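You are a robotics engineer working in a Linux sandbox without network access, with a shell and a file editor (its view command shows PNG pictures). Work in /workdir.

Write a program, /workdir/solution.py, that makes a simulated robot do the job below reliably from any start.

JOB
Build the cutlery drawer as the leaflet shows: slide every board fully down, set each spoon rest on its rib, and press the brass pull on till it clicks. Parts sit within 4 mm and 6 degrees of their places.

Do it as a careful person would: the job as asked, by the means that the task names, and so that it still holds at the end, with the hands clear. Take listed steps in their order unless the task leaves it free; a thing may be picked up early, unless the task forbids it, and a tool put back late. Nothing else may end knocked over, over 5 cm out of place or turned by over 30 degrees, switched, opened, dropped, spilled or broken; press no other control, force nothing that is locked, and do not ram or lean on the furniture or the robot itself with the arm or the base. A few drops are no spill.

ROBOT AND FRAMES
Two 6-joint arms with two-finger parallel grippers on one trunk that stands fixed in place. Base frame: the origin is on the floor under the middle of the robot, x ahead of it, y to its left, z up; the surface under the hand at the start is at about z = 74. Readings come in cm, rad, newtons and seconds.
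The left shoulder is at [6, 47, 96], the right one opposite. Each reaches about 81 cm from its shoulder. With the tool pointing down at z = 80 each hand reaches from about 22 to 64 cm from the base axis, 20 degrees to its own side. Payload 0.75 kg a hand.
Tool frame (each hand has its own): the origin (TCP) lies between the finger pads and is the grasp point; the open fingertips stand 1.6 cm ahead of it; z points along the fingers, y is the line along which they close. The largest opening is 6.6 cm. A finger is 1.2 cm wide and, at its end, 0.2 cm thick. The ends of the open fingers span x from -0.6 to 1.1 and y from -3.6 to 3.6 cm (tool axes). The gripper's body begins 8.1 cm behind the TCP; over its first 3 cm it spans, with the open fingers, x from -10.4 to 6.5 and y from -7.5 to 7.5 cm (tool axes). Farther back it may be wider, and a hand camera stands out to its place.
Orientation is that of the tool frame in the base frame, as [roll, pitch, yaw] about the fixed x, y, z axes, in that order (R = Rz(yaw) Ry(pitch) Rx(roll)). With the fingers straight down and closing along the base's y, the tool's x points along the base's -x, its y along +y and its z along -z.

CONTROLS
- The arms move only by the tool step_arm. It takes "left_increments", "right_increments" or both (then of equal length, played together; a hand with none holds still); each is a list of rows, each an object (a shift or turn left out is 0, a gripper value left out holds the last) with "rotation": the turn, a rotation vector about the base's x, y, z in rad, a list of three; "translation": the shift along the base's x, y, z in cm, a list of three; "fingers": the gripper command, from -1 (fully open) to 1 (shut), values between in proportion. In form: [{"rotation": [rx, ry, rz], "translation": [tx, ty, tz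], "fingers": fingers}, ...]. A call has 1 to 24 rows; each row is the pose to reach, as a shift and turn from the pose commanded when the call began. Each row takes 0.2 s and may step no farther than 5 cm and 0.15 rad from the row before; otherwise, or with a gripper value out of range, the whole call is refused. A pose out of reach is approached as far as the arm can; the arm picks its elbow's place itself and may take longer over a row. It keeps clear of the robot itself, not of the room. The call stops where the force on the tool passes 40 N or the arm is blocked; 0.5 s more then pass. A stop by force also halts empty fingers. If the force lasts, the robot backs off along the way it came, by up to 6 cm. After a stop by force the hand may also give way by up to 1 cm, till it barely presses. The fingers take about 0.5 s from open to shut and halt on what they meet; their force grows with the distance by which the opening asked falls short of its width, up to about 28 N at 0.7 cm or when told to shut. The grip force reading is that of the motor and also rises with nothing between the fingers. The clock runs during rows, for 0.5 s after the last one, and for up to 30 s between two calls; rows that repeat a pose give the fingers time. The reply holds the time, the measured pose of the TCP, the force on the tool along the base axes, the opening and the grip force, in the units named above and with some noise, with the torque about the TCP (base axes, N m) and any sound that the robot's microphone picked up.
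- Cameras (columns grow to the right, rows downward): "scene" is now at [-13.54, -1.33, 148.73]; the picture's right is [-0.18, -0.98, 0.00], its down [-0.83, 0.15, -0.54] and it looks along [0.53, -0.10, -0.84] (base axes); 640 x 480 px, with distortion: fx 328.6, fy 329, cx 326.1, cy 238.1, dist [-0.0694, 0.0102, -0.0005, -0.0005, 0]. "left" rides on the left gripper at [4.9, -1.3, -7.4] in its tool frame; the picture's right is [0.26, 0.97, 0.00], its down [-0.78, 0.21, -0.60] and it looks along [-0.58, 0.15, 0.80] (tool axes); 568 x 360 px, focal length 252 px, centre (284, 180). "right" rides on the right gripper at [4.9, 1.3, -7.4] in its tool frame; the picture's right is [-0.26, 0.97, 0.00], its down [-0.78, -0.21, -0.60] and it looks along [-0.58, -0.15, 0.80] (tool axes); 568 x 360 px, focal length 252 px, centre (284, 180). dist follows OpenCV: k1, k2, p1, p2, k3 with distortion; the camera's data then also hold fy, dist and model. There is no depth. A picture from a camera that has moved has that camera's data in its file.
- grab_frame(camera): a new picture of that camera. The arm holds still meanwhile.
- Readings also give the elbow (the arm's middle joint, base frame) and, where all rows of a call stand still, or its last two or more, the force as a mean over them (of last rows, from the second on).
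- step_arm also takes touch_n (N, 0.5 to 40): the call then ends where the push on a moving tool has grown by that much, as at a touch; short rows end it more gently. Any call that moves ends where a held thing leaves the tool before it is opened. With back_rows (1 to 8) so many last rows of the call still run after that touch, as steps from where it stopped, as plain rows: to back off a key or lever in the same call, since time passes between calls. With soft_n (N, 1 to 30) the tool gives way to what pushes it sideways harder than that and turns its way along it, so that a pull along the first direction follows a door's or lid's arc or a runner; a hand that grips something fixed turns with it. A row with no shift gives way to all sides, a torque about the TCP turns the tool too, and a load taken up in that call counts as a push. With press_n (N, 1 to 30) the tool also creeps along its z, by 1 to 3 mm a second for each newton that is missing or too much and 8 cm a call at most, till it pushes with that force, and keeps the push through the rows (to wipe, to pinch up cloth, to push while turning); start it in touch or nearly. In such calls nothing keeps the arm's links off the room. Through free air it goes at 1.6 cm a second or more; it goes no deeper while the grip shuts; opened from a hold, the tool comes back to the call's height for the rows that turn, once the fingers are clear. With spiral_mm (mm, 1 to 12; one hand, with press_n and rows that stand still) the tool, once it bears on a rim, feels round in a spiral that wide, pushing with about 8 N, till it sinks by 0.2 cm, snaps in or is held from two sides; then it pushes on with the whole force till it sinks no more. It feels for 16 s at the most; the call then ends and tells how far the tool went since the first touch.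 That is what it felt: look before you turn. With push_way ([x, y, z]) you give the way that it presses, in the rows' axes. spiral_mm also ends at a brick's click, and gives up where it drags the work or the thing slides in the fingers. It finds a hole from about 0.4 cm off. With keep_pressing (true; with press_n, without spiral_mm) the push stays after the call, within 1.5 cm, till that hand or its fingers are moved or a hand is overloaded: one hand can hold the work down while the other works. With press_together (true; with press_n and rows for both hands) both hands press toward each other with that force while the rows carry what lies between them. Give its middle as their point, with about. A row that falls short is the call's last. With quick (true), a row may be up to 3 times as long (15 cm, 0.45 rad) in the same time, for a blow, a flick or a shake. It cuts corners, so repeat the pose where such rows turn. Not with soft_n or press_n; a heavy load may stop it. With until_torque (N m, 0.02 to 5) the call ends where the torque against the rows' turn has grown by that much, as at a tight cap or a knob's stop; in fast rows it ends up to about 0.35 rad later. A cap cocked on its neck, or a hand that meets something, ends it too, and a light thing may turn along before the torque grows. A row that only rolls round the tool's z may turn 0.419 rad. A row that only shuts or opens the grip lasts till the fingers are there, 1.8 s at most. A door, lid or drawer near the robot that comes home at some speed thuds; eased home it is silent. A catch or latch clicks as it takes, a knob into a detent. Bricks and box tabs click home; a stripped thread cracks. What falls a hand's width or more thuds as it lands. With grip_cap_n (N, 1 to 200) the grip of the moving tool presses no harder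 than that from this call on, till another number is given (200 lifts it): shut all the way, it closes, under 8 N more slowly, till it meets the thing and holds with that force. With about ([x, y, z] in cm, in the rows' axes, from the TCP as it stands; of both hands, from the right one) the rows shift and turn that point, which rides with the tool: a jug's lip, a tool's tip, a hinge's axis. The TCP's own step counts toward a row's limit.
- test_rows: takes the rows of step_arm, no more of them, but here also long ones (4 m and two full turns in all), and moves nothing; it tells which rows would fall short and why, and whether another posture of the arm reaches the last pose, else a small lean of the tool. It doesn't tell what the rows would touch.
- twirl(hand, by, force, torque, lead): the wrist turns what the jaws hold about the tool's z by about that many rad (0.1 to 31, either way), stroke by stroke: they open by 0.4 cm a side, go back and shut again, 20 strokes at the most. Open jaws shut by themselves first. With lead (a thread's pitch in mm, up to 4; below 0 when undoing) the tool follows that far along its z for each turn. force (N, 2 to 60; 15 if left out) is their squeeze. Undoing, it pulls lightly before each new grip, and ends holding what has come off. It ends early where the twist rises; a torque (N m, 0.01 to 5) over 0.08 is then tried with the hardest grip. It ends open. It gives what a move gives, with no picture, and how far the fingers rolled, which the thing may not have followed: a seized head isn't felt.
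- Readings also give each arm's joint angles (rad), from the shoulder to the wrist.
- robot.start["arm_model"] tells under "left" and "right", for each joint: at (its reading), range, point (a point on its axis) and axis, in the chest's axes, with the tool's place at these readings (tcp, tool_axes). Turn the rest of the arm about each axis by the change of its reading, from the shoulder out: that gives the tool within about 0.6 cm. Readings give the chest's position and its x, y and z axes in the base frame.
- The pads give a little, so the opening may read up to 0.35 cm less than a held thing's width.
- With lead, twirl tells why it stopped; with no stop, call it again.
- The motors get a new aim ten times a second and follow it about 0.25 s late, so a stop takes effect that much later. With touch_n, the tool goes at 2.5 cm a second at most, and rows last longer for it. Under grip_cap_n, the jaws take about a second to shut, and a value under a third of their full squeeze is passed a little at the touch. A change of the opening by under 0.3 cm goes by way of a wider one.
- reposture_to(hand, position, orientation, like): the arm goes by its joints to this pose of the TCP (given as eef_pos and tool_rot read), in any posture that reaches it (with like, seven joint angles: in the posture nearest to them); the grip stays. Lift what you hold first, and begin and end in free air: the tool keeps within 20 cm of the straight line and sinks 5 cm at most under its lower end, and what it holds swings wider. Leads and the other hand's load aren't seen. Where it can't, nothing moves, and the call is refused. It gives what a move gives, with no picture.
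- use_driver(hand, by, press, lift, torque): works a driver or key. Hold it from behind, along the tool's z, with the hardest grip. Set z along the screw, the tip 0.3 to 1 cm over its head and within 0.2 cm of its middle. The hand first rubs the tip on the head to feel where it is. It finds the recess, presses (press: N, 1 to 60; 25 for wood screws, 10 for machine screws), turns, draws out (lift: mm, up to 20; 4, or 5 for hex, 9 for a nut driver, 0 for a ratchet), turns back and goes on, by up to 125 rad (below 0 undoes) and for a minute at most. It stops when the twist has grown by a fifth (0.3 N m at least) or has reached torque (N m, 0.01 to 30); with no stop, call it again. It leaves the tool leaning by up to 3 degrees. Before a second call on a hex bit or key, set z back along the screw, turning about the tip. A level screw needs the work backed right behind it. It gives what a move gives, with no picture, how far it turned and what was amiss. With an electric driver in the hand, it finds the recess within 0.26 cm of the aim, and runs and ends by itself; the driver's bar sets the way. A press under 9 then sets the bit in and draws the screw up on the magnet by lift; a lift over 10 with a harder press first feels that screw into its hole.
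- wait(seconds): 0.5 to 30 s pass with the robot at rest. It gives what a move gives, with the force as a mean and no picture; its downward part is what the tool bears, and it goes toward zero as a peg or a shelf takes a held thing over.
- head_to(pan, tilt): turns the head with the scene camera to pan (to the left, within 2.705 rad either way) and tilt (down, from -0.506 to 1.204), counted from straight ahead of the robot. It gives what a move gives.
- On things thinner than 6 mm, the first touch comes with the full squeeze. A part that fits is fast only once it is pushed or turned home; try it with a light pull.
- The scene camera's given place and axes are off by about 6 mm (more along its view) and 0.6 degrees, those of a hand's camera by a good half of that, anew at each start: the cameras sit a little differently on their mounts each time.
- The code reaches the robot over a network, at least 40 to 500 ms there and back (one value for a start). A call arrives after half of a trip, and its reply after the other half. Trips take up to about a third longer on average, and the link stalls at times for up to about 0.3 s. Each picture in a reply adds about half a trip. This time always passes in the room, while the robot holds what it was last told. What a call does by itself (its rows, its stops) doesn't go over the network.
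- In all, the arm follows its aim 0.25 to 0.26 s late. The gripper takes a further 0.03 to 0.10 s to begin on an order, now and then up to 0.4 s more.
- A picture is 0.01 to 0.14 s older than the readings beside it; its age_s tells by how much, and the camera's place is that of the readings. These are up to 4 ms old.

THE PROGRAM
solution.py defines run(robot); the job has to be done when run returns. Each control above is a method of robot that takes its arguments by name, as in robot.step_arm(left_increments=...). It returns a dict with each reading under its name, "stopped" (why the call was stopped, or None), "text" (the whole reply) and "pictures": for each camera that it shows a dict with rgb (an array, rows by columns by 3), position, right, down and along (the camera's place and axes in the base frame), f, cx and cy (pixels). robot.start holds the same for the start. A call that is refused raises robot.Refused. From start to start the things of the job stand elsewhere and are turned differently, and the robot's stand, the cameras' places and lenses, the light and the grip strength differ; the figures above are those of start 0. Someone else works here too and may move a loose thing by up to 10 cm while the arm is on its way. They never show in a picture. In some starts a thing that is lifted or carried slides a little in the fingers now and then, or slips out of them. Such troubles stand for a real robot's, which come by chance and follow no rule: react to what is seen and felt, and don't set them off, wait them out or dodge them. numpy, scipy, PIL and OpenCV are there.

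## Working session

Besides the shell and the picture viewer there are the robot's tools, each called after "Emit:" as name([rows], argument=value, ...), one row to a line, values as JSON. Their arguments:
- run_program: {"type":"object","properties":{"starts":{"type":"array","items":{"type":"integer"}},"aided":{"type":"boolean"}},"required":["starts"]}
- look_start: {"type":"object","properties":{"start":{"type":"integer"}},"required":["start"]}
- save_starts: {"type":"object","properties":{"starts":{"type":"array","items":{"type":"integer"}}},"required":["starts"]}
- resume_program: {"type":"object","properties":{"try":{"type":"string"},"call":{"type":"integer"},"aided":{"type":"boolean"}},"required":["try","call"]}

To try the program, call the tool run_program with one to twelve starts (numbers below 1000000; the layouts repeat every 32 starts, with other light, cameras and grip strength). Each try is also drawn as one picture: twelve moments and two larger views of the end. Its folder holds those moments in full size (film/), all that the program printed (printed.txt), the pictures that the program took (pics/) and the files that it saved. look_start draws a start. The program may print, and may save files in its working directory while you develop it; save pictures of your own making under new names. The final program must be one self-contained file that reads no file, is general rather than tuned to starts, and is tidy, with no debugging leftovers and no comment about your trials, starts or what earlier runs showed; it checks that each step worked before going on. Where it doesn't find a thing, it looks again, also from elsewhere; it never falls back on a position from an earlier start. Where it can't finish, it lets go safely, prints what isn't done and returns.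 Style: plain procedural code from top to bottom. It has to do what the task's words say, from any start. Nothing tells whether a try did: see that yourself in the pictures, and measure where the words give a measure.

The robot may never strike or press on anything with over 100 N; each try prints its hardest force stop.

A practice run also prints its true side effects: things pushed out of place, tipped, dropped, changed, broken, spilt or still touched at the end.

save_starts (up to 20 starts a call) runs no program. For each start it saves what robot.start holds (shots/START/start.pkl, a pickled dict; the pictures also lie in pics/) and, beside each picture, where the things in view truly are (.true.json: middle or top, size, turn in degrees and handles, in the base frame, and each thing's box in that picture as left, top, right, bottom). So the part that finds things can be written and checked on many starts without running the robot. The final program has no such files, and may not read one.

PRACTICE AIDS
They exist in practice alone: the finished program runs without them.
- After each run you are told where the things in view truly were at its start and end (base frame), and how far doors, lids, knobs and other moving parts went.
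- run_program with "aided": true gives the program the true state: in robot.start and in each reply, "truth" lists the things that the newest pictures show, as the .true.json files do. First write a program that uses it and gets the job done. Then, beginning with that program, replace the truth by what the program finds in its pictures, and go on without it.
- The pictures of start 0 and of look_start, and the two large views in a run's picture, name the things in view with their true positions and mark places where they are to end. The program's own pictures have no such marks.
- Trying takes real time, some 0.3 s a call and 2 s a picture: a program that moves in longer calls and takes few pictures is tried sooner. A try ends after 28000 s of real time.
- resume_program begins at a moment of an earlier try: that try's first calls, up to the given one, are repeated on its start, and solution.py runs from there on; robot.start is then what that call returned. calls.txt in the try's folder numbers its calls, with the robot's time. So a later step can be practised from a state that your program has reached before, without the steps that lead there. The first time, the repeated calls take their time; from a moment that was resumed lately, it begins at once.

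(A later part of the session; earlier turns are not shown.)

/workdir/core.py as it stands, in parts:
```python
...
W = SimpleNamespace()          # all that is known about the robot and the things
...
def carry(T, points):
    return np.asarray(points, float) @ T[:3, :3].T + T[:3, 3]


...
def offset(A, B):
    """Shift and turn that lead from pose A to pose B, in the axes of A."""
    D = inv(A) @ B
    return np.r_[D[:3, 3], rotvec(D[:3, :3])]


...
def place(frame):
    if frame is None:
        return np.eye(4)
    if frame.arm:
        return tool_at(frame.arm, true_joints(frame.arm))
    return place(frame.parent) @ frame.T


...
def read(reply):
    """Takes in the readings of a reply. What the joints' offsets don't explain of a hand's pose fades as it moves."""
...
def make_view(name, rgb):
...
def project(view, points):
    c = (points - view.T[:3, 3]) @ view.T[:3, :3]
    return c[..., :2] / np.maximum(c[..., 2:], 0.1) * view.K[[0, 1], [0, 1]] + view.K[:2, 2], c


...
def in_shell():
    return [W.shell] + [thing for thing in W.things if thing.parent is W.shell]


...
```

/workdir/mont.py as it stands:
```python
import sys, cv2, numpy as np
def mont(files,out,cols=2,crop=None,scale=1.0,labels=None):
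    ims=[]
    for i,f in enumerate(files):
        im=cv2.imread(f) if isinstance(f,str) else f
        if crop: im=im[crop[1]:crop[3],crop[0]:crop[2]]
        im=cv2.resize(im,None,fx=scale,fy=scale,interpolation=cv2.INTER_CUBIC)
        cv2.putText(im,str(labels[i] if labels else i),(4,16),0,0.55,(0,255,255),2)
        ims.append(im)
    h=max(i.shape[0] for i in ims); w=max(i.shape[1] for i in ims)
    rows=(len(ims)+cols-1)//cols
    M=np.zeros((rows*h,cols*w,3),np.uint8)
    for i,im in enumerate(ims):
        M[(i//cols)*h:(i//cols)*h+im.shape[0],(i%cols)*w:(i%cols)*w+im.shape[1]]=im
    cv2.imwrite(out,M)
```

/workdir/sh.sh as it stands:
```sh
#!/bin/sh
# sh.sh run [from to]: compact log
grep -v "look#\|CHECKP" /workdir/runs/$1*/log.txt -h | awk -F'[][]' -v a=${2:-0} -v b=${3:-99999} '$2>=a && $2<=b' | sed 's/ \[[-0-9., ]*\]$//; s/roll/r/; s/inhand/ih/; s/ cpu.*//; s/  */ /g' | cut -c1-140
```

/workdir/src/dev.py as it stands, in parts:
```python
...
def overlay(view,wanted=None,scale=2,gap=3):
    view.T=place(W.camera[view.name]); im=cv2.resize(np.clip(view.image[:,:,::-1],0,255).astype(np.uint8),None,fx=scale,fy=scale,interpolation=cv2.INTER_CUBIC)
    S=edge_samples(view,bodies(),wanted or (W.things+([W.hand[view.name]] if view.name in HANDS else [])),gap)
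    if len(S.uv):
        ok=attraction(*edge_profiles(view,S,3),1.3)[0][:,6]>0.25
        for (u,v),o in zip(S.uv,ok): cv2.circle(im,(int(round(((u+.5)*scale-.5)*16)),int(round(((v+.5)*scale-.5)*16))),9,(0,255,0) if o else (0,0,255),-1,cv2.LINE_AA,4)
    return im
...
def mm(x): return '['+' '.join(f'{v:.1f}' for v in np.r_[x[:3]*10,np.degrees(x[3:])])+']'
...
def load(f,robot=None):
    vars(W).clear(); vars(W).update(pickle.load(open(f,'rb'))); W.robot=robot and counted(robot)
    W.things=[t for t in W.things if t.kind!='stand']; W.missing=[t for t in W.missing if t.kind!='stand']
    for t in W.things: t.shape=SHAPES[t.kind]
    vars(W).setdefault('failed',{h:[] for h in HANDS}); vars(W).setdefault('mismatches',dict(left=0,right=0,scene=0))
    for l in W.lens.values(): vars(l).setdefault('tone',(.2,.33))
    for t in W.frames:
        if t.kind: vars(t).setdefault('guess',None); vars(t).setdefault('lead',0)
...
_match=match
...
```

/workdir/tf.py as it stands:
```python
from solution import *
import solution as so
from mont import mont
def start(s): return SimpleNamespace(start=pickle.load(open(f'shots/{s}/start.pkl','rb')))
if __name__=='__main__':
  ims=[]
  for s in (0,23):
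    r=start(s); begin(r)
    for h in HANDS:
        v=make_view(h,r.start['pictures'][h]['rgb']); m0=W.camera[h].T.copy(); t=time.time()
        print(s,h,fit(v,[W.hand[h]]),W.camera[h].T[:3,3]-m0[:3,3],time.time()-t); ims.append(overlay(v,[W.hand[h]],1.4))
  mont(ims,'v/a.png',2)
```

Emit:
run_program(starts=[200,205,209,210,215,218,203,208,211,219,217,223], aided=true)

```text
start 200: the program ran to its end; ended at 1610 s after 743 calls; force stops 0; side effects: none; picture: runs/038_start200/film.png
truly, at the start (base frame, cm): drawer shell middle [51.3, -4.9, 77.5], turned 90.0 degrees; grooved end board middle [49.5, 36.5, 77.6], turned -90.0 degrees; grooved end board middle [49.5, 32.5, 77.6], turned -90.0 degrees; long divider middle [49.5, 28.5, 77.0], turned 0.0 degrees; long divider middle [49.5, 24.7, 77.0], turned 0.0 degrees; long divider middle [49.5, 20.9, 77.0], turned 0.0 degrees; cross divider middle [52.5, -30.0, 77.0], turned -90.0 degrees; cross divider middle [52.5, -33.8, 77.0], turned -90.0 degrees; spoon rest middle [67.0, -48.4, 75.3], turned -99.0 degrees; spoon rest middle [38.3, -49.6, 75.3], turned -63.0 degrees; spoon rest middle [59.9, -44.8, 75.3], turned 101.0 degrees; spoon rest middle [59.0, -54.9, 75.3], turned -152.0 degrees; drawer front middle [52.5, -38.5, 78.8], turned -90.0 degrees; edge pull middle [47.0, -46.6, 74.8], turned -1.0 degrees
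truly, at the end (base frame, cm): drawer shell middle [40.8, -6.1, 77.5], turned -20.0 degrees; grooved end board middle [55.0, -11.4, 77.9], turned 160.0 degrees; grooved end board middle [25.8, -0.6, 77.9], turned -20.0 degrees; long divider middle [42.3, -0.9, 77.3], turned -20.0 degrees; long divider middle [40.4, -6.0, 77.3], turned -20.0 degrees; long divider middle [38.5, -11.1, 77.3], turned -20.0 degrees; cross divider middle [44.3, -7.4, 77.3], turned -20.0 degrees; cross divider middle [49.5, -9.3, 77.3], turned -20.0 degrees; spoon rest middle [33.0, -0.2, 76.2], turned -20.0 degrees; spoon rest middle [29.2, -10.5, 76.2], turned 160.0 degrees; spoon rest middle [34.9, 4.9, 76.2], turned 160.0 degrees; spoon rest middle [31.0, -5.4, 76.2], turned 160.0 degrees; drawer front middle [57.6, -12.4, 78.3], turned -20.0 degrees; edge pull middle [59.0, -12.9, 81.6], turned -20.0 degrees
The drawer is built.

start 205: the program ran to its end; ended at 1842 s after 850 calls; force stops 0; side effects: none; picture: runs/038_start205/film.png
truly, at the start (base frame, cm): drawer shell middle [44.0, -3.1, 77.5], turned -94.0 degrees; grooved end board middle [39.5, 36.5, 77.6], turned -90.0 degrees; grooved end board middle [39.5, 32.5, 77.6], turned -90.0 degrees; long divider middle [39.5, 28.5, 77.0], turned 0.0 degrees; long divider middle [39.5, 24.7, 77.0], turned 0.0 degrees; long divider middle [39.5, 20.9, 77.0], turned 0.0 degrees; cross divider middle [42.5, -30.0, 77.0], turned -90.0 degrees; cross divider middle [42.5, -33.8, 77.0], turned -90.0 degrees; spoon rest middle [24.2, -49.1, 75.3], turned -110.0 degrees; spoon rest middle [51.5, -47.7, 75.3], turned -92.0 degrees; spoon rest middle [38.8, -46.5, 75.3], turned -168.0 degrees; spoon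 rest middle [32.8, -43.6, 75.3], turned -170.0 degrees; drawer front middle [42.5, -38.5, 78.8], turned -90.0 degrees; edge pull middle [37.4, -56.9, 74.8], turned 149.0 degrees; drawer leaflet middle [74.2, -10.7, 87.3], turned -82.0 degrees
truly, at the end (base frame, cm): drawer shell middle [36.9, -5.4, 77.5], turned -81.0 degrees; grooved end board middle [34.4, 10.4, 77.9], turned -81.0 degrees; grooved end board middle [39.3, -20.4, 77.9], turned 99.0 degrees; long divider middle [31.5, -5.9, 77.3], turned -81.0 degrees; long divider middle [36.8, -5.0, 77.3], turned -81.0 degrees; long divider middle [42.2, -4.1, 77.3], turned -81.0 degrees; cross divider middle [37.5, -9.2, 77.3], turned 99.0 degrees; cross divider middle [38.4, -14.6, 77.3], turned -81.0 degrees; spoon rest middle [27.3, 2.5, 76.2], turned -81.0 degrees; spoon rest middle [32.9, 3.4, 76.2], turned 99.0 degrees; spoon rest middle [43.5, 5.2, 76.2], turned -81.0 degrees; spoon rest middle [38.2, 4.3, 76.2], turned -81.0 degrees; drawer front middle [39.9, -23.1, 78.3], turned -81.0 degrees; edge pull middle [40.1, -24.6, 81.6], turned -80.0 degrees
The drawer is built.

start 209: the program ran to its end; ended at 1686 s after 756 calls; force stops 0; side effects: none; picture: runs/038_start209/film.png
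truly, at the start (base frame, cm): drawer shell middle [44.2, -4.1, 77.5], turned 103.0 degrees; grooved end board middle [39.5, 36.5, 77.6], turned -90.0 degrees; grooved end board middle [39.5, 32.5, 77.6], turned -90.0 degrees; long divider middle [39.5, 28.5, 77.0], turned 0.0 degrees; long divider middle [39.5, 24.7, 77.0], turned 0.0 degrees; long divider middle [39.5, 20.9, 77.0], turned 0.0 degrees; cross divider middle [42.5, -30.0, 77.0], turned -90.0 degrees; cross divider middle [42.5, -33.8, 77.0], turned -90.0 degrees; spoon rest middle [33.7, -47.2, 75.3], turned 31.0 degrees; spoon rest middle [40.2, -46.8, 75.3], turned -35.0 degrees; spoon rest middle [65.0, -36.2, 75.3], turned 6.0 degrees; spoon rest middle [60.6, -45.6, 75.3], turned 163.0 degrees; drawer front middle [42.5, -38.5, 78.8], turned -90.0 degrees; edge pull middle [25.5, -33.0, 75.8], turned -90.0 degrees; drawer leaflet middle [75.0, -9.7, 87.3], turned -100.0 degrees
truly, at the end (base frame, cm): drawer shell middle [45.6, -11.5, 77.5], turned -179.0 degrees; grooved end board middle [30.4, -12.0, 77.9], turned 1.0 degrees; grooved end board middle [61.6, -11.1, 77.9], turned -179.0 degrees; long divider middle [45.8, -6.1, 77.3], turned -178.0 degrees; long divider middle [45.9, -11.5, 77.3], turned -178.0 degrees; long divider middle [46.1, -17.0, 77.3], turned -178.0 degrees; cross divider middle [41.7, -11.7, 77.3], turned -179.0 degrees; cross divider middle [36.2, -11.8, 77.3], turned -179.0 degrees; spoon rest middle [54.7, -3.0, 76.2], turned 1.0 degrees; spoon rest middle [54.9, -8.4, 76.2], turned 2.0 degrees; spoon rest middle [55.2, -19.4, 76.2], turned 1.0 degrees; spoon rest middle [55.1, -13.9, 76.2], turned -179.0 degrees; drawer front middle [27.7, -11.9, 78.3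], turned -179.0 degrees; edge pull middle [26.2, -12.0, 81.6], turned -179.0 degrees
The drawer is built.

start 210: the program ran to its end; ended at 1964 s after 816 calls; force stops 0; side effects: none; picture: runs/038_start210/film.png
truly, at the start (base frame, cm): drawer shell middle [40.3, -3.5, 77.5], turned -95.0 degrees; grooved end board middle [39.5, 36.5, 77.6], turned -90.0 degrees; grooved end board middle [39.5, 32.5, 77.6], turned -90.0 degrees; long divider middle [39.5, 28.5, 77.0], turned 0.0 degrees; long divider middle [39.5, 24.7, 77.0], turned 0.0 degrees; long divider middle [39.5, 20.9, 77.0], turned 0.0 degrees; cross divider middle [42.5, -30.0, 77.0], turned -90.0 degrees; cross divider middle [42.5, -33.8, 77.0], turned -90.0 degrees; spoon rest middle [35.4, -49.1, 75.3], turned 175.0 degrees; spoon rest middle [63.2, -36.5, 75.3], turned -59.0 degrees; spoon rest middle [61.4, -25.5, 75.3], turned 102.0 degrees; spoon rest middle [42.9, -51.0, 75.3], turned 160.0 degrees; drawer front middle [42.5, -38.5, 78.8], turned -90.0 degrees; edge pull middle [26.2, -28.0, 75.0], turned 174.0 degrees
truly, at the end (base frame, cm): drawer shell middle [44.0, -8.5, 77.5], turned 151.0 degrees; grooved end board middle [58.0, -16.2, 77.9], turned 151.0 degrees; grooved end board middle [30.8, -1.0, 77.9], turned -29.0 degrees; long divider middle [47.1, -3.9, 77.3], turned 151.0 degrees; long divider middle [44.4, -8.6, 77.3], turned 151.0 degrees; long divider middle [41.8, -13.4, 77.3], turned 151.0 degrees; cross divider middle [40.7, -6.6, 77.3], turned 151.0 degrees; cross divider middle [36.0, -3.9, 77.3], turned 151.0 degrees; spoon rest middle [56.2, -6.0, 76.2], turned -29.0 degrees; spoon rest middle [51.0, -15.3, 76.2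], turned -29.0 degrees; spoon rest middle [48.3, -20.1, 76.2], turned -29.0 degrees; spoon rest middle [53.6, -10.7, 76.2], turned 151.0 degrees; drawer front middle [28.4, 0.2, 78.3], turned 151.0 degrees; edge pull middle [27.1, 1.0, 81.6], turned 151.0 degrees
The drawer is built.

start 215: the program ran to its end; ended at 1831 s after 792 calls; force stops 0; side effects: none; picture: runs/038_start215/film.png
truly, at the start (base frame, cm): drawer shell middle [36.4, -2.6, 77.5], turned -99.0 degrees; grooved end board middle [39.5, 36.5, 77.6], turned -90.0 degrees; grooved end board middle [39.5, 32.5, 77.6], turned -90.0 degrees; long divider middle [39.5, 28.5, 77.0], turned 0.0 degrees; long divider middle [39.5, 24.7, 77.0], turned 0.0 degrees; long divider middle [39.5, 20.9, 77.0], turned 0.0 degrees; cross divider middle [42.5, -30.0, 77.0], turned -90.0 degrees; cross divider middle [42.5, -33.8, 77.0], turned -90.0 degrees; spoon rest middle [34.6, -48.2, 75.3], turned 27.0 degrees; spoon rest middle [66.0, -33.3, 75.3], turned 159.0 degrees; spoon rest middle [39.6, -58.7, 75.3], turned 109.0 degrees; spoon rest middle [56.1, -45.4, 75.3], turned 73.0 degrees; drawer front middle [42.5, -38.5, 78.8], turned -90.0 degrees; edge pull middle [25.5, -33.0, 75.8], turned -90.0 degrees; drawer leaflet middle [67.9, 2.1, 87.3], turned -95.0 degrees
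truly, at the end (base frame, cm): drawer shell middle [34.0, -6.7, 77.5], turned -85.0 degrees; grooved end board middle [32.4, 9.2, 77.9], turned -85.0 degrees; grooved end board middle [35.4, -21.8, 77.9], turned 95.0 degrees; long divider middle [28.5, -6.8, 77.3], turned -85.0 degrees; long divider middle [33.9, -6.3, 77.3], turned -85.0 degrees; long divider middle [39.3, -5.7, 77.3], turned -85.0 degrees; cross divider middle [34.3, -10.4, 77.3], turned -85.0 degrees; cross divider middle [34.8, -15.9, 77.3], turned -85.0 degrees; spoon rest middle [30.4, 2.5, 76.2], turned -85.0 degrees; spoon rest middle [41.4, 3.5, 76.2], turned -85.0 degrees; spoon rest middle [25.0, 2.0, 76.2], turned 95.0 degrees; spoon rest middle [35.8, 2.9, 76.2], turned -84.0 degrees; drawer front middle [35.7, -24.5, 78.3], turned -85.0 degrees; edge pull middle [35.8, -26.0, 81.6], turned -84.0 degrees
The drawer is built.

start 218: the program ran to its end; ended at 2210 s after 880 calls; force stops 0; side effects: none; picture: runs/038_start218/film.png
truly, at the start (base frame, cm): drawer shell middle [42.2, 7.0, 77.5], turned 180.0 degrees; grooved end board middle [39.5, 36.5, 77.6], turned -90.0 degrees; grooved end board middle [39.5, 32.5, 77.6], turned -90.0 degrees; long divider middle [39.5, 28.5, 77.0], turned 0.0 degrees; long divider middle [39.5, 24.7, 77.0], turned 0.0 degrees; long divider middle [39.5, 20.9, 77.0], turned 0.0 degrees; cross divider middle [42.5, -30.0, 77.0], turned -90.0 degrees; cross divider middle [42.5, -33.8, 77.0], turned -90.0 degrees; spoon rest middle [26.5, -11.6, 75.3], turned 13.0 degrees; spoon rest middle [37.4, -11.4, 75.3], turned 143.0 degrees; spoon rest middle [28.4, -24.4, 75.3], turned -119.0 degrees; spoon rest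 middle [66.6, -45.2, 75.3], turned -71.0 degrees; drawer front middle [60.0, -27.7, 78.2], turned -175.0 degrees; edge pull middle [25.0, -42.4, 74.8], turned -95.0 degrees
truly, at the end (base frame, cm): drawer shell middle [32.7, -7.0, 77.5], turned -88.0 degrees; grooved end board middle [33.3, -22.1, 77.9], turned 92.0 degrees; grooved end board middle [32.1, 9.0, 77.9], turned -88.0 degrees; long divider middle [27.2, -6.8, 77.3], turned -88.0 degrees; long divider middle [32.7, -6.5, 77.3], turned -88.0 degrees; long divider middle [38.1, -6.4, 77.3], turned -88.0 degrees; cross divider middle [32.8, -10.7, 77.3], turned -88.0 degrees; cross divider middle [33.1, -16.2, 77.3], turned -88.0 degrees; spoon rest middle [35.1, 2.5, 76.2], turned 92.0 degrees; spoon rest middle [24.2, 2.1, 76.2], turned -88.0 degrees; spoon rest middle [29.8, 2.4, 76.2], turned -88.0 degrees; spoon rest middle [40.6, 2.7, 76.2], turned -88.0 degrees; drawer front middle [33.3, -24.9, 78.3], turned -88.0 degrees; edge pull middle [33.4, -26.3, 81.6], turned -88.0 degrees
The drawer is built.

start 203: the program ran to its end; ended at 1875 s after 868 calls; force stops 0; side effects: none; picture: runs/038_start203/film.png
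truly, at the start (base frame, cm): drawer shell middle [41.4, -7.0, 77.5], turned 19.0 degrees; grooved end board middle [39.5, 36.5, 77.6], turned -90.0 degrees; grooved end board middle [39.5, 32.5, 77.6], turned -90.0 degrees; long divider middle [39.5, 28.5, 77.0], turned 0.0 degrees; long divider middle [39.5, 24.7, 77.0], turned 0.0 degrees; long divider middle [39.5, 20.9, 77.0], turned 0.0 degrees; cross divider middle [42.5, -30.0, 77.0], turned -90.0 degrees; cross divider middle [42.5, -33.8, 77.0], turned -90.0 degrees; spoon rest middle [22.6, -46.0, 75.3], turned -26.0 degrees; spoon rest middle [42.0, -48.6, 75.3], turned 138.0 degrees; spoon rest middle [64.4, -32.2, 75.3], turned 158.0 degrees; spoon rest middle [49.4, -44.3, 75.3], turned -76.0 degrees; drawer front middle [42.5, -38.5, 78.8], turned -90.0 degrees; edge pull middle [33.8, -48.3, 74.8], turned 94.0 degrees
truly, at the end (base frame, cm): drawer shell middle [40.6, -6.6, 77.5], turned -27.0 degrees; grooved end board middle [54.2, -13.3, 77.9], turned 154.0 degrees; grooved end board middle [26.3, 0.5, 77.9], turned -27.0 degrees; long divider middle [37.8, -11.3, 77.3], turned -26.0 degrees; long divider middle [40.3, -6.4, 77.3], turned -26.0 degrees; long divider middle [42.7, -1.6, 77.3], turned -26.0 degrees; cross divider middle [44.0, -8.2, 77.3], turned -26.0 degrees; cross divider middle [48.9, -10.7, 77.3], turned -27.0 degrees; spoon rest middle [33.5, 0.1, 76.2], turned 154.0 degrees; spoon rest middle [28.6, -9.6, 76.2], turned -26.0 degrees; spoon rest middle [31.0, -4.7, 76.2], turned -26.0 degrees; spoon rest middle [35.9, 5.0, 76.2], turned -26.0 degrees; drawer front middle [56.7, -14.5, 78.3], turned -27.0 degrees; edge pull middle [58.0, -15.2, 81.6], turned -27.0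 degrees
The drawer is built.

start 208: the program ran to its end; ended at 2729 s after 1120 calls; force stops 0; side effects: none; picture: runs/038_start208/film.png
truly, at the start (base frame, cm): drawer shell middle [55.1, -2.0, 77.5], turned -81.0 degrees; grooved end board middle [49.5, 36.5, 77.6], turned -90.0 degrees; grooved end board middle [49.5, 32.5, 77.6], turned -90.0 degrees; long divider middle [49.5, 28.5, 77.0], turned 0.0 degrees; long divider middle [49.5, 24.7, 77.0], turned 0.0 degrees; long divider middle [49.5, 20.9, 77.0], turned 0.0 degrees; cross divider middle [52.5, -30.0, 77.0], turned -90.0 degrees; cross divider middle [52.5, -33.8, 77.0], turned -90.0 degrees; spoon rest middle [36.7, -24.8, 75.3], turned 1.0 degrees; spoon rest middle [35.7, -51.2, 75.3], turned 51.0 degrees; spoon rest middle [58.4, -53.7, 75.3], turned -103.0 degrees; spoon rest middle [37.5, -43.2, 75.3], turned -56.0 degrees; drawer front middle [57.6, -47.0, 76.0], turned -91.0 degrees; edge pull middle [47.2, -52.4, 74.8], turned -64.0 degrees
truly, at the end (base frame, cm): drawer shell middle [39.8, -5.0, 77.5], turned -87.0 degrees; grooved end board middle [39.1, 11.0, 77.9], turned -87.0 degrees; grooved end board middle [40.5, -20.1, 77.9], turned 93.0 degrees; long divider middle [34.4, -4.8, 77.3], turned -88.0 degrees; long divider middle [39.8, -4.5, 77.3], turned -87.0 degrees; long divider middle [45.3, -4.3, 77.3], turned -87.0 degrees; cross divider middle [40.0, -8.7, 77.3], turned -87.0 degrees; cross divider middle [40.2, -14.2, 77.3], turned -87.0 degrees; spoon rest middle [42.3, 4.6, 76.2], turned 93.0 degrees; spoon rest middle [36.8, 4.3, 76.2], turned 93.0 degrees; spoon rest middle [31.4, 4.1, 76.2], turned -87.0 degrees;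 spoon rest middle [47.5, 4.9, 76.2], turned 93.0 degrees; drawer front middle [40.7, -22.9, 78.3], turned -87.0 degrees; edge pull middle [40.8, -24.3, 81.6], turned -87.0 degrees
The drawer is built.

start 211: the program ran to its end; ended at 1894 s after 975 calls; force stops 0; side effects: none; picture: runs/038_start211/film.png
truly, at the start (base frame, cm): drawer shell middle [52.8, -2.2, 77.5], turned 124.0 degrees; grooved end board middle [49.5, 36.5, 77.6], turned -90.0 degrees; grooved end board middle [49.5, 32.5, 77.6], turned -90.0 degrees; long divider middle [49.5, 28.5, 77.0], turned 0.0 degrees; long divider middle [49.5, 24.7, 77.0], turned 0.0 degrees; long divider middle [49.5, 20.9, 77.0], turned 0.0 degrees; cross divider middle [52.5, -30.0, 77.0], turned -90.0 degrees; cross divider middle [52.5, -33.8, 77.0], turned -90.0 degrees; spoon rest middle [33.1, -41.8, 75.3], turned -137.0 degrees; spoon rest middle [35.9, -27.6, 75.3], turned -116.0 degrees; spoon rest middle [69.1, -36.9, 75.3], turned 167.0 degrees; spoon rest middle [56.4, -48.2, 75.3], turned -3.0 degrees; drawer front middle [52.5, -38.5, 78.8], turned -90.0 degrees; edge pull middle [39.6, -56.9, 74.8], turned -48.0 degrees
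truly, at the end (base frame, cm): drawer shell middle [46.3, -12.0, 77.5], turned 178.0 degrees; grooved end board middle [31.1, -11.5, 77.9], turned -2.0 degrees; grooved end board middle [62.2, -12.6, 77.9], turned 178.0 degrees; long divider middle [46.7, -12.1, 77.3], turned 178.0 degrees; long divider middle [46.5, -17.5, 77.3], turned 178.0 degrees; long divider middle [46.9, -6.7, 77.3], turned 178.0 degrees; cross divider middle [42.5, -11.9, 77.3], turned 178.0 degrees; cross divider middle [37.0, -11.7, 77.3], turned -2.0 degrees; spoon rest middle [56.0, -4.2, 76.2], turned -2.0 degrees; spoon rest middle [55.6, -15.2, 76.2], turned 178.0 degrees; spoon rest middle [55.3, -20.5, 76.2], turned -2.0 degrees; spoon rest middle [55.7, -9.8, 76.2], turned 178.0 degrees; drawer front middle [28.3, -11.2, 78.3], turned 178.0 degrees; edge pull middle [26.9, -11.2, 81.6], turned 178.0 degrees
The drawer is built.

start 219: the program ran to its end; ended at 1964 s after 907 calls; force stops 0; side effects: none; picture: runs/038_start219/film.png
truly, at the start (base frame, cm): drawer shell middle [50.2, -3.8, 77.5], turned -92.0 degrees; grooved end board middle [49.5, 36.5, 77.6], turned -90.0 degrees; grooved end board middle [49.5, 32.5, 77.6], turned -90.0 degrees; long divider middle [49.5, 28.5, 77.0], turned 0.0 degrees; long divider middle [49.5, 24.7, 77.0], turned 0.0 degrees; long divider middle [49.5, 20.9, 77.0], turned 0.0 degrees; cross divider middle [52.5, -30.0, 77.0], turned -90.0 degrees; cross divider middle [52.5, -33.8, 77.0], turned -90.0 degrees; spoon rest middle [48.2, -53.3, 75.3], turned -92.0 degrees; spoon rest middle [58.6, -48.4, 75.3], turned -72.0 degrees; spoon rest middle [68.4, -21.7, 75.3], turned 16.0 degrees; spoon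 rest middle [69.0, -55.0, 75.3], turned -137.0 degrees; drawer front middle [52.5, -38.5, 78.8], turned -90.0 degrees; edge pull middle [37.7, -25.6, 74.8], turned -88.0 degrees
truly, at the end (base frame, cm): drawer shell middle [39.5, -6.0, 77.5], turned -18.0 degrees; grooved end board middle [24.3, -1.2, 77.9], turned -18.0 degrees; grooved end board middle [54.0, -10.5, 77.9], turned 162.0 degrees; long divider middle [37.5, -11.0, 77.3], turned -17.0 degrees; long divider middle [39.1, -5.8, 77.3], turned -17.0 degrees; long divider middle [40.8, -0.7, 77.3], turned -17.0 degrees; cross divider middle [43.1, -7.1, 77.3], turned -17.0 degrees; cross divider middle [48.4, -8.7, 77.3], turned 162.0 degrees; spoon rest middle [29.8, -5.6, 76.2], turned -17.0 degrees; spoon rest middle [28.0, -11.0, 76.2], turned 163.0 degrees; spoon rest middle [33.0, 4.7, 76.2], turned 163.0 degrees; spoon rest middle [31.4, -0.5, 76.2], turned 162.0 degrees; drawer front middle [56.6, -11.4, 78.3], turned -18.0 degrees; edge pull middle [58.0, -11.8, 81.6], turned -17.0 degrees
The drawer is built.

start 217: the program ran to its end; ended at 2225 s after 969 calls; force stops 0; side effects: none; picture: runs/038_start217/film.png
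truly, at the start (base frame, cm): drawer shell middle [43.6, 2.7, 77.5], turned -173.0 degrees; grooved end board middle [44.5, 36.5, 77.6], turned -90.0 degrees; grooved end board middle [44.5, 32.5, 77.6], turned -90.0 degrees; long divider middle [44.5, 28.5, 77.0], turned 0.0 degrees; long divider middle [44.5, 24.7, 77.0], turned 0.0 degrees; long divider middle [44.5, 20.9, 77.0], turned 0.0 degrees; cross divider middle [47.5, -30.0, 77.0], turned -90.0 degrees; cross divider middle [47.5, -33.8, 77.0], turned -90.0 degrees; spoon rest middle [68.5, -37.8, 75.3], turned 12.0 degrees; spoon rest middle [31.6, -45.7, 75.3], turned -133.0 degrees; spoon rest middle [29.8, -17.5, 75.3], turned -104.0 degrees; spoon rest middle [50.0, -20.1, 75.3], turned -31.0 degrees; drawer front middle [47.5, -38.5, 78.8], turned -90.0 degrees; edge pull middle [48.0, -60.7, 74.8], turned -103.0 degrees
truly, at the end (base frame, cm): drawer shell middle [46.8, -6.9, 77.5], turned 135.0 degrees; grooved end board middle [36.2, 4.0, 77.9], turned -45.0 degrees; grooved end board middle [58.1, -18.2, 77.9], turned 135.0 degrees; long divider middle [47.1, -7.1, 77.3], turned 134.0 degrees; long divider middle [43.3, -10.9, 77.3], turned 135.0 degrees; long divider middle [51.1, -3.3, 77.3], turned 134.0 degrees; cross divider middle [44.2, -4.1, 77.3], turned 134.0 degrees; cross divider middle [40.3, -0.2, 77.3], turned 134.0 degrees; spoon rest middle [47.8, -19.2, 76.2], turned 135.0 degrees; spoon rest middle [55.3, -11.7, 76.2], turned 135.0 degrees; spoon rest middle [51.6, -15.4, 76.2], turned -45.0 degrees; spoon rest middle [59.2, -7.9, 76.2], turned -46.0 degrees; drawer front middle [34.2, 5.9, 78.3], turned 135.0 degrees; edge pull middle [33.2, 6.9, 81.6], turned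 135.0 degrees
The drawer is built.

start 223: the program ran to its end; ended at 1651 s after 853 calls; force stops 0; side effects: none; picture: runs/038_start223/film.png
truly, at the start (base frame, cm): drawer shell middle [45.4, -2.4, 77.5], turned 172.0 degrees; grooved end board middle [44.5, 36.5, 77.6], turned -90.0 degrees; grooved end board middle [44.5, 32.5, 77.6], turned -90.0 degrees; long divider middle [44.5, 28.5, 77.0], turned 0.0 degrees; long divider middle [44.5, 24.7, 77.0], turned 0.0 degrees; long divider middle [44.5, 20.9, 77.0], turned 0.0 degrees; cross divider middle [47.5, -30.0, 77.0], turned -90.0 degrees; cross divider middle [47.5, -33.8, 77.0], turned -90.0 degrees; spoon rest middle [31.3, -54.7, 75.3], turned 123.0 degrees; spoon rest middle [46.7, -56.4, 75.3], turned 15.0 degrees; spoon rest middle [50.4, -21.7, 75.3], turned 21.0 degrees; spoon rest middle [33.9, -24.2, 75.3], turned -86.0 degrees; drawer front middle [47.5, -38.5, 78.8], turned -90.0 degrees; edge pull middle [37.5, -44.6, 74.8], turned 79.0 degrees; drawer leaflet middle [77.4, -4.6, 87.3], turned -89.0 degrees
truly, at the end (base frame, cm): drawer shell middle [36.8, -6.0, 77.5], turned -86.0 degrees; grooved end board middle [37.6, -21.1, 77.9], turned 94.0 degrees; grooved end board middle [35.9, 10.0, 77.9], turned -86.0 degrees; long divider middle [31.3, -6.0, 77.3], turned -87.0 degrees; long divider middle [36.8, -5.6, 77.3], turned -87.0 degrees; long divider middle [42.2, -5.3, 77.3], turned -87.0 degrees; cross divider middle [37.0, -9.8, 77.3], turned -86.0 degrees; cross divider middle [37.3, -15.3, 77.3], turned -86.0 degrees; spoon rest middle [33.6, 3.3, 76.2], turned -87.0 degrees; spoon rest middle [28.1, 3.0, 76.2], turned -87.0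 degrees; spoon rest middle [39.0, 3.6, 76.2], turned -87.0 degrees; spoon rest middle [44.5, 3.9, 76.2], turned -86.0 degrees; drawer front middle [37.9, -23.8, 78.3], turned -86.0 degrees; edge pull middle [38.0, -25.3, 81.6], turned -86.0 degrees
The drawer is built.
```

```bash
cd /workdir; cp -r src src_ctx12a; cat ev.sh | head -20; ls runs/038_start200 | grep -v -E "look|find|fresh|ck_"; for d in runs/038_start*; do echo $d $(grep -c "SITS False" $d/log.txt) $(grep -c "STOP stopped" $d/log.txt) $(grep -c "out of reach" $d/log.txt) $(ls $d | grep -c "ck_.*f") $(grep -c calibrate_arm $d/log.txt) $(grep -c "SOUND" $d/log.txt) $(grep -c "thud" $d/log.txt) $(grep WAY $d/log.txt | tail -1 | awk '{print $NF}'); done
```

```text
#!/bin/sh
./sh.sh $1 $2 $3 | grep "WAY\|SHELL\|False\|STOP\|find_again\|make_room\|withdraw\|regrip\|set_down\|CRASH\|poke\|bring -> F" | grep -v "find " | sed 's/\[ *[-0-9. ]*\] \([0-9.]*\) real.*/\1/; s/withdraw<\([a-z_]*\).*/wd/; s/ -> /:/' | cut -c1-60 | tr '\n' ';'; echo
calls.txt
film
film.png
log.txt
pics
printed.txt
solution.py
runs/038_start200 0 0 0 0 2 1 0 1360
runs/038_start203 0 0 0 1 2 1 0 1628
runs/038_start205 0 0 0 0 2 1 0 1620
runs/038_start208 5 0 0 3 2 1 0 2375
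runs/038_start209 0 0 0 0 2 1 0 1413
runs/038_start210 0 0 1 0 2 1 0 1636
runs/038_start211 0 0 0 1 2 1 0 1793
runs/038_start215 1 1 0 3 2 1 0 1496
runs/038_start217 0 0 0 1 2 1 0 1922
runs/038_start218 0 0 0 1 2 1 0 1652
runs/038_start219 0 0 0 0 2 1 0 1785
runs/038_start223 1 0 0 0 2 1 0 1512
```

View /workdir/runs/038_start208/film.png

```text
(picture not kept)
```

```bash
cd /workdir && ls runs/038_start200/film | head -30 | tr '\n' ' '; ls runs/038_start200/pics | tail -4; for s in 208 215 203 211 217 218 223; do echo "== $s"; ./ev.sh 038_start$s | sed 's/WAY //g; s/ left/ l/g; s/ right/ r/g; s/long divider/L/g; s/cross divider/C/g; s/spoon rest/r/g; s/end board/E/g' | cut -c1-1500; done
```

```text
00_0s.png 01_98s.png 02_254s.png 03_315s.png 04_471s.png 05_619s.png 06_853s.png 07_979s.png 08_1181s.png 09_1334s.png 10_1523s.png 11_1610s.png 780_left.json
780_left.png
789_scene.json
789_scene.png
== 208
[185] inspect pull:False;[222] find_again front:True;[222] find_again front:True;[352] find_again pull:True;[372] E l 0 6.8;[570] SHELL [40. -1.] 134 goal [40. -1.] 134;[579] E l 1 6.9;[660] L l 0 6.8;[750] SITS False [-0.2 0.6 1.5 -1.4 -0.7 0.5] 0.67 true in s;[780] poke L:None;[807] L l 1 6.7;[920] L l 2 6.7;[1044] C r 0 6.7;[1177] C r 1 6.7;[1275] wd;[1353] r r 2 7.0;[1457] r r 3 7.0;[1552] SITS False [-0.0 0.0 3.4 0.6 4.0 0.9] 0.74 true in sh;[1580] poke r:None;[1580] SITS False [-0.1 -0.3 3.7 0.6 5.0 0.8] 0.69 true in s;[1608] poke r:None;[1608] SITS False [-0.4 -0.3 3.9 0.9 4.5 0.8] 0.69 true in s;[1608] make_sure:False;[1623] r r 3 6.4;[1702] SITS False [0.4 -0.0 2.5 0.5 4.8 0.8] 0.74 true in sh;[1729] poke r:None;[1746] r r 1 5.9;[1854] clear_the_way:False;[1912] set_down:True;[1912] make_room:True;[2067] SHELL [40. -5.] -87 goal [39. -6.] -81;[2075] r r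 0 6.4;[2185] front r 0 7.0;[2287] pull r 0 7.0;[2314] bring:False;[2387] inspect shell:False;[2387] find_again shell:False;[2416] set_down:True;[2439] find_again shell:True;[2439] pull r 0 7.4;[2472] bring:False;[2519] inspect shell:False;[2519] find_again shell:False;[2559] set_down:True;[2611] find_again shell:True;[2611] pull r 0 7.7;
== 215
[155] find_again r:True;[162] E l 0 6.9;[172] STOP stopped in row 9 (left hand): the held thing l;[175] pick:False;[192] find_again E:True;[192] E l 0 7.3;[310] SHELL [34. -7.] -85 goal [34. -7.] -85;[318] clear_the_way:False;[318] E r 1 3.9;[468] L l 0 6.8;[552] L l 1 6.6;[648] L l 2 6.4;[756] C r 0 6.8;[857] SITS False [-4.0 0.6 0.1 -0.1 0.2 -0.1] 0.96 true in s;[857] make_sure:False;[871] C r 0 7.3;[969] C r 1 5.4;[1072] r r 1 7.0;[1165] r r 0 6.6;[1213] put_in:False;[1213] bring:False;[1213] bring:False;[1243] set_down:True;[1254] r r 0 6.3;[1360] r r 2 5.8;[1460] clear_the_way:False;[1512] set_down:True;[1512] make_room:True;[1517] clear_the_way:False;[1517] r r 3 3.5;[1615] front r 0 6.8;[1639] bring:False;[1664] find_again shell:True;[1736] pull r 0 7.0;
== 203
[156] inspect r:False;[180] find_again r:True;[188] E l 0 6.2;[364] SHELL [43. -5.] 148 goal [43. -5.] 148;[372] E l 1 6.9;[468] L l 0 6.4;[582] L l 1 6.3;[811] SHELL [41. -6.] -26 goal [41. -6.] -26;[817] L l 2 6.6;[909] C r 0 6.8;[1006] C r 1 5.4;[1112] r r 0 7.0;[1223] r r 1 5.8;[1320] clear_the_way:False;[1363] set_down:True;[1363] make_room:True;[1368] r r 2 7.4;[1458] clear_the_way:False;[1505] set_down:True;[1505] make_room:True;[1513] r r 3 5.8;[1632] front r 0 6.5;[1711] pull r 0 6.4;[1718] pick:False;[1734] find_again pull:True;[1734] clear_the_way:False;[1763] poke pull:None;[1777] make_room:True;[1787] pull r 0 6.4;
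== 211
[177] E l 1 6.9;[364] SHELL [42. -3.] -36 goal [42. -3.] -36;[369] E l 0 6.9;[447] L l 1 6.6;[551] L l 2 6.6;[611] wd;[633] wd;[701] L l 0 6.4;[802] C r 0 6.8;[894] C r 1 6.1;[1010] r r 0 7.0;[1117] r r 1 7.0;[1258] SHELL [39. -5.] -23 goal [39. -5.] -23;[1264] r r 2 6.5;[1358] clear_the_way:False;[1406] set_down:True;[1406] make_room:True;[1414] r r 3 6.0;[1420] pick:False;[1432] find_again r:True;[1635] SHELL [ 46. -12.] 178 goal [ 46. -12.] 178;[1644] r r 3 6.1;[1738] front r 0 7.0;[1816] pull r 0 7.0;
== 217
[180] E l 1 6.9;[313] SHELL [37. 1.] 180 goal [37. 1.] 180;[374] set_down:True;[497] SHELL [40. -1.] -35 goal [40. -1.] -35;[504] E l 0 6.9;[591] L l 1 6.9;[681] L l 2 6.9;[750] wd;[825] L l 0 6.6;[926] C r 0 6.8;[1063] SHELL [41. -6.] -25 goal [41. -6.] -25;[1069] C r 1 5.4;[1183] r r 0 7.0;[1295] r r 1 7.0;[1525] SHELL [47. -7.] 135 goal [47. -7.] 135;[1534] r r 2 7.0;[1653] clear_the_way:False;[1705] set_down:True;[1705] make_room:True;[1713] r r 3 7.1;[1822] front r 0 6.5;[1918] pull r 0 6.5;[1952] bring:False;[2003] inspect shell:False;[2003] find_again shell:False;[2038] set_down:True;[2118] find_again shell:True;[2118] pull r 0 6.8;
== 218
[180] E l 1 6.9;[319] SHELL [38. 4.] 174 goal [38. 4.] 174;[379] set_down:True;[463] SHELL [41. -7.] 104 goal [41. -7.] 104;[532] set_down:True;[669] SHELL [38. -3.] -67 goal [38. -3.] -67;[677] E l 0 6.9;[769] L l 0 6.9;[868] L l 1 6.7;[954] enter:False;[959] wd;[1016] L l 2 6.6;[1121] C r 0 6.8;[1237] C r 1 6.8;[1357] r r 0 7.0;[1471] r r 1 6.1;[1479] pick:False;[1498] find_again r:True;[1498] r r 1 6.3;[1660] SHELL [33. -7.] -88 goal [33. -7.] -88;[1668] r r 2 6.0;[1773] clear_the_way:False;[1773] r r 3 3.9;[1877] front r 0 5.8;[2008] pull r 0 6.5;[2040] bring:False;[2113] find_again shell:True;
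== 223
[150] E l 1 6.9;[303] SHELL [33. -3.] -82 goal [33. -3.] -82;[310] E l 0 6.9;[381] L l 0 7.0;[462] L l 1 6.9;[549] L l 2 6.8;[630] C r 0 6.8;[729] C r 1 6.0;[899] SHELL [38. -5.] -179 goal [38. -5.] -179;[904] r r 3 7.0;[988] SITS False [-1.2 -0.1 3.3 -1.1 2.7 -0.2] 0.55 true in ;[1015] poke r:None;[1028] r r 2 6.1;[1260] SHELL [37. -5.] -86 goal [37. -5.] -86;[1267] r r 0 7.0;[1379] r r 1 6.0;[1474] clear_the_way:False;[1474] front r 0 7.0;[1557] pull r 0 7.0;
```

```bash
cd /workdir && ./sh.sh 038_start208 2287 2440 | cut -c1-140; grep "look#" runs/038_start208/log.txt | awk -F'[][]' '$2>=2287 && $2<=2390' | cut -c1-140; grep SITS runs/038_start208/log.txt runs/038_start215/log.txt runs/038_start223/log.txt | grep -A1 False | cut -d: -f2 | cut -c1-150
```

```text
[2287] WAY pull right 0 [ 0. 0. -1. 0. -1. 2.2] 7.0 real 2063
[2301] pick -> True
[2314] bring<g x -2.4 y -0.4 -0.6 z 58.2 59.7 r -0.5 ih -0.9 sh 0.98
[2314] bring -> False
[2329] find scene shell 0.84/0.12 True [40. -5.] -155,-27,-0,-6°
[2342] find left shell 0.00/0.03 False [40. -5.] 
[2354] find left shell 0.80/0.12 True [40. -5.] -155,-27,-0,-6°
[2372] find left shell 0.00/0.12 False [40. -5.] 
[2387] find left shell 0.00/0.12 False [40. -5.] 
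[2387] inspect shell -> False
[2387] find scene shell 0.00/0.12 False [40. -5.] 
[2387] find_again shell -> False
[2387] empty left -> None
[2416] set_down -> True
[2416] empty right -> None
[2428] find scene shell 0.85/0.12 True [40. -5.] -155,-27,-0,-6°
[2439] find right shell 0.88/0.12 True [40. -5.] -155,-27,0,-6°
[2439] inspect shell -> True
[2439] find_again shell -> True
[2439] WAY pull right 0 [ 0. 0. -1. 0. -1. 2.2] 7.4 real 2208
[2287]   look#976 scene E84 E65 L91 L87 L57 C84 C82 S73 F88 P91 s1.2 m77 
[2291]   look#978 right P91 s1.5 m91 
[2294]   look#980 right P90 s1.0 m90 
[2301]   look#984 right P100 s0.7 m100 
[2314]   look#988 left P98 S41 E67 L72 L72 L159 C130 C92 F96 s1.8 m95 
[2329]   look#994 scene P77 s0.9 m77 
[2342]   look#996 left S91 E75 E82 L91 L84 L75 C90 C90 F89 r45 r71 s2.1 m84 
[2354]   look#998 left E78 E77 L90 L82 L80 C93 C97 F95 r27 s1.3 m86 
[2372]   look#1002 left S89 E89 E70 L93 L91 L84 C91 C100 F105 r91 r62 r76 s2.5 m89 
[2387]   look#1006 left E91 E82 L93 L87 L79 C93 C93 F102 r44 r74 r61 r86 s1.7 m87 
[750] SITS False [-0.2 0.6 1.5 -1.4 -0.7 0.5] 0.67 true in shell [-0.46 -5.38  3.3 ] tilt 0 est [-0.44 -5.36  3.47]
[792] SITS True [-0.9 -0.7 -0.1 -1.2 -0.1 -0.1] 0.91 true in shell [-0.46 -5.38  3.3 ] tilt 0 est [-0.49 -5.47  3.3 ]
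--
[1552] SITS False [-0.0 0.0 3.4 0.6 4.0 0.9] 0.74 true in shell [-9.4   8.11  2.2 ] tilt 0 est [-9.39  8.18  2.53]
[1580] SITS False [-0.1 -0.3 3.7 0.6 5.0 0.8] 0.69 true in shell [-9.32  8.04  2.2 ] tilt 0 est [-9.36  8.18  2.56]
[1608] SITS False [-0.4 -0.3 3.9 0.9 4.5 0.8] 0.69 true in shell [-9.32  8.04  2.2 ] tilt 0 est [-9.35  8.13  2.59]
[1702] SITS False [0.4 -0.0 2.5 0.5 4.8 0.8] 0.74 true in shell [-9.47  8.16  2.2 ] tilt 0 est [-9.39  8.2   2.45]
[1733] SITS True [-0.8 0.0 1.2 0.3 0.6 1.0] 0.81 true in shell [-9.47  8.02  2.2 ] tilt 0 est [-9.39  8.07  2.32]
--
[857] SITS False [-4.0 0.6 0.1 -0.1 0.2 -0.1] 0.96 true in shell [3.84 0.17 3.3 ] tilt 0 est [ 3.77 -0.33  3.31]
[956] SITS True [-0.2 -0.1 0.4 -0.4 -0.2 0.2] 0.88 true in shell [3.83 0.07 3.3 ] tilt 0 est [3.81 0.04 3.34]
--
[988] SITS False [-1.2 -0.1 3.3 -1.1 2.7 -0.2] 0.55 true in shell [-9.29  8.1   2.2 ] tilt 0 est [-9.41  8.04  2.53]
[1015] SITS True [-1.9 0.3 0.9 0.2 -0.6 -0.0] 0.64 true in shell [-9.29  8.1   2.2 ] tilt 0 est [-9.43  7.96  2.29]
```

```bash
cd /workdir && grep -n "look#\|SITS" runs/038_start208/log.txt | awk -F'[][]' '$2>=1545 && $2<=1582' | cut -c1-120; grep -n "look#\|SITS" runs/038_start223/log.txt | awk -F'[][]' '$2>=985 && $2<=988' | cut -c1-120
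```

```text
409:[1552]   look#619 right S88 E84 L82 L90 L95 C96 C97 r82 r87 s2.6 m89 
410:[1552]   look#619 left S85 E68 L78 L67 L95 C72 C68 r89 r60 s2.3 m77 
411:[1552]   look#619 right S88 E84 L82 L90 L95 C96 C97 r82 r88 s2.4 m89 
412:[1552]   look#619 left S85 E68 L78 L67 L95 C72 C68 r89 r60 s2.3 m77 
413:[1552] SITS False [-0.0 0.0 3.4 0.6 4.0 0.9] 0.74 true in shell [-9.4   8.11  2.2 ] tilt 0 est [-9.39  8.18  2.53]
414:[1556]   look#621 right E86 L80 L90 L97 C101 r76 r88 S78 s1.9 m87 
415:[1561]   look#624 right E69 L99 L97 L90 C98 r70 S89 s2.6 m87 
416:[1565]   look#627 right E77 L107 L96 L88 C99 r71 S95 s2.2 m90 
419:[1580]   look#634 right S50 E86 L79 L89 L97 C103 C63 r71 r86 s3.0 m88 
420:[1580]   look#634 left S81 E67 L80 L69 L86 C74 C66 r88 r52 s4.4 m75 
421:[1580]   look#634 right S50 E86 L79 L89 L97 C103 C63 r71 r81 s2.7 m88 
422:[1580]   look#634 left S81 E67 L80 L69 L86 C74 C66 r87 r51 s4.5 m74 
423:[1580] SITS False [-0.1 -0.3 3.7 0.6 5.0 0.8] 0.69 true in shell [-9.32  8.04  2.2 ] tilt 0 est [-9.36  8.18  2.56]
345:[988]   look#506 right S88 E75 L101 C76 C97 r45 s1.7 m83 
346:[988]   look#506 left S81 E90 E81 L102 L101 L100 C93 C98 r65 s2.6 m91 
347:[988]   look#506 right S88 E75 L101 C76 C97 r45 s1.9 m83 
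348:[988]   look#506 left S81 E90 E81 L102 L101 L100 C93 C98 r48 s2.5 m90 
349:[988] SITS False [-1.2 -0.1 3.3 -1.1 2.7 -0.2] 0.55 true in shell [-9.29  8.1   2.2 ] tilt 0 est [-9.41  8.04  2.53]
```

```bash
cd /workdir && cat > t114.py <<'E'
from tf import *
ims=[];lab=[]
for run,n,ck in (('038_start208',619,None),('038_start208',634,None),('038_start223',506,None)):
    load(f'runs/{run}/look{n:04d}.pkl')
    calls=open(f'runs/{run}/calls.txt').read().split('\n')
    import glob
    fs=sorted(glob.glob(f'runs/{run}/pics/*.png'))
    part=[t for t in W.things if t.kind=='spoon rest' and t.seat==3][0]
    v=make_view('left',W.rgb); so._match(v,in_shell()); print(mm(offset(part.home,part.T)))
    for k in (0,1):
        if k: part.T=part.home
        v.T=place(W.camera['left']); c=project(v,carry(place(part),[part.shape.middle]))[0][0]
        im=overlay(v,[part],5,2); x,y=(c*5).astype(int); x=max(x,240);y=max(y,200); ims.append(np.clip(im[y-200:y+200,x-240:x+240]*1.6,0,255).astype(np.uint8)); lab.append(f'{run} {n} {k}')
mont(ims,'v/a.png',2,labels=lab)
E
rm -f v/a.png; python t114.py
```

```text
[-0.9 0.0 3.4 0.6 4.0 0.9]
[-1.3 -0.3 4.0 0.7 5.8 1.0]
[-3.1 -0.2 2.4 -0.8 6.1 -0.6]
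```

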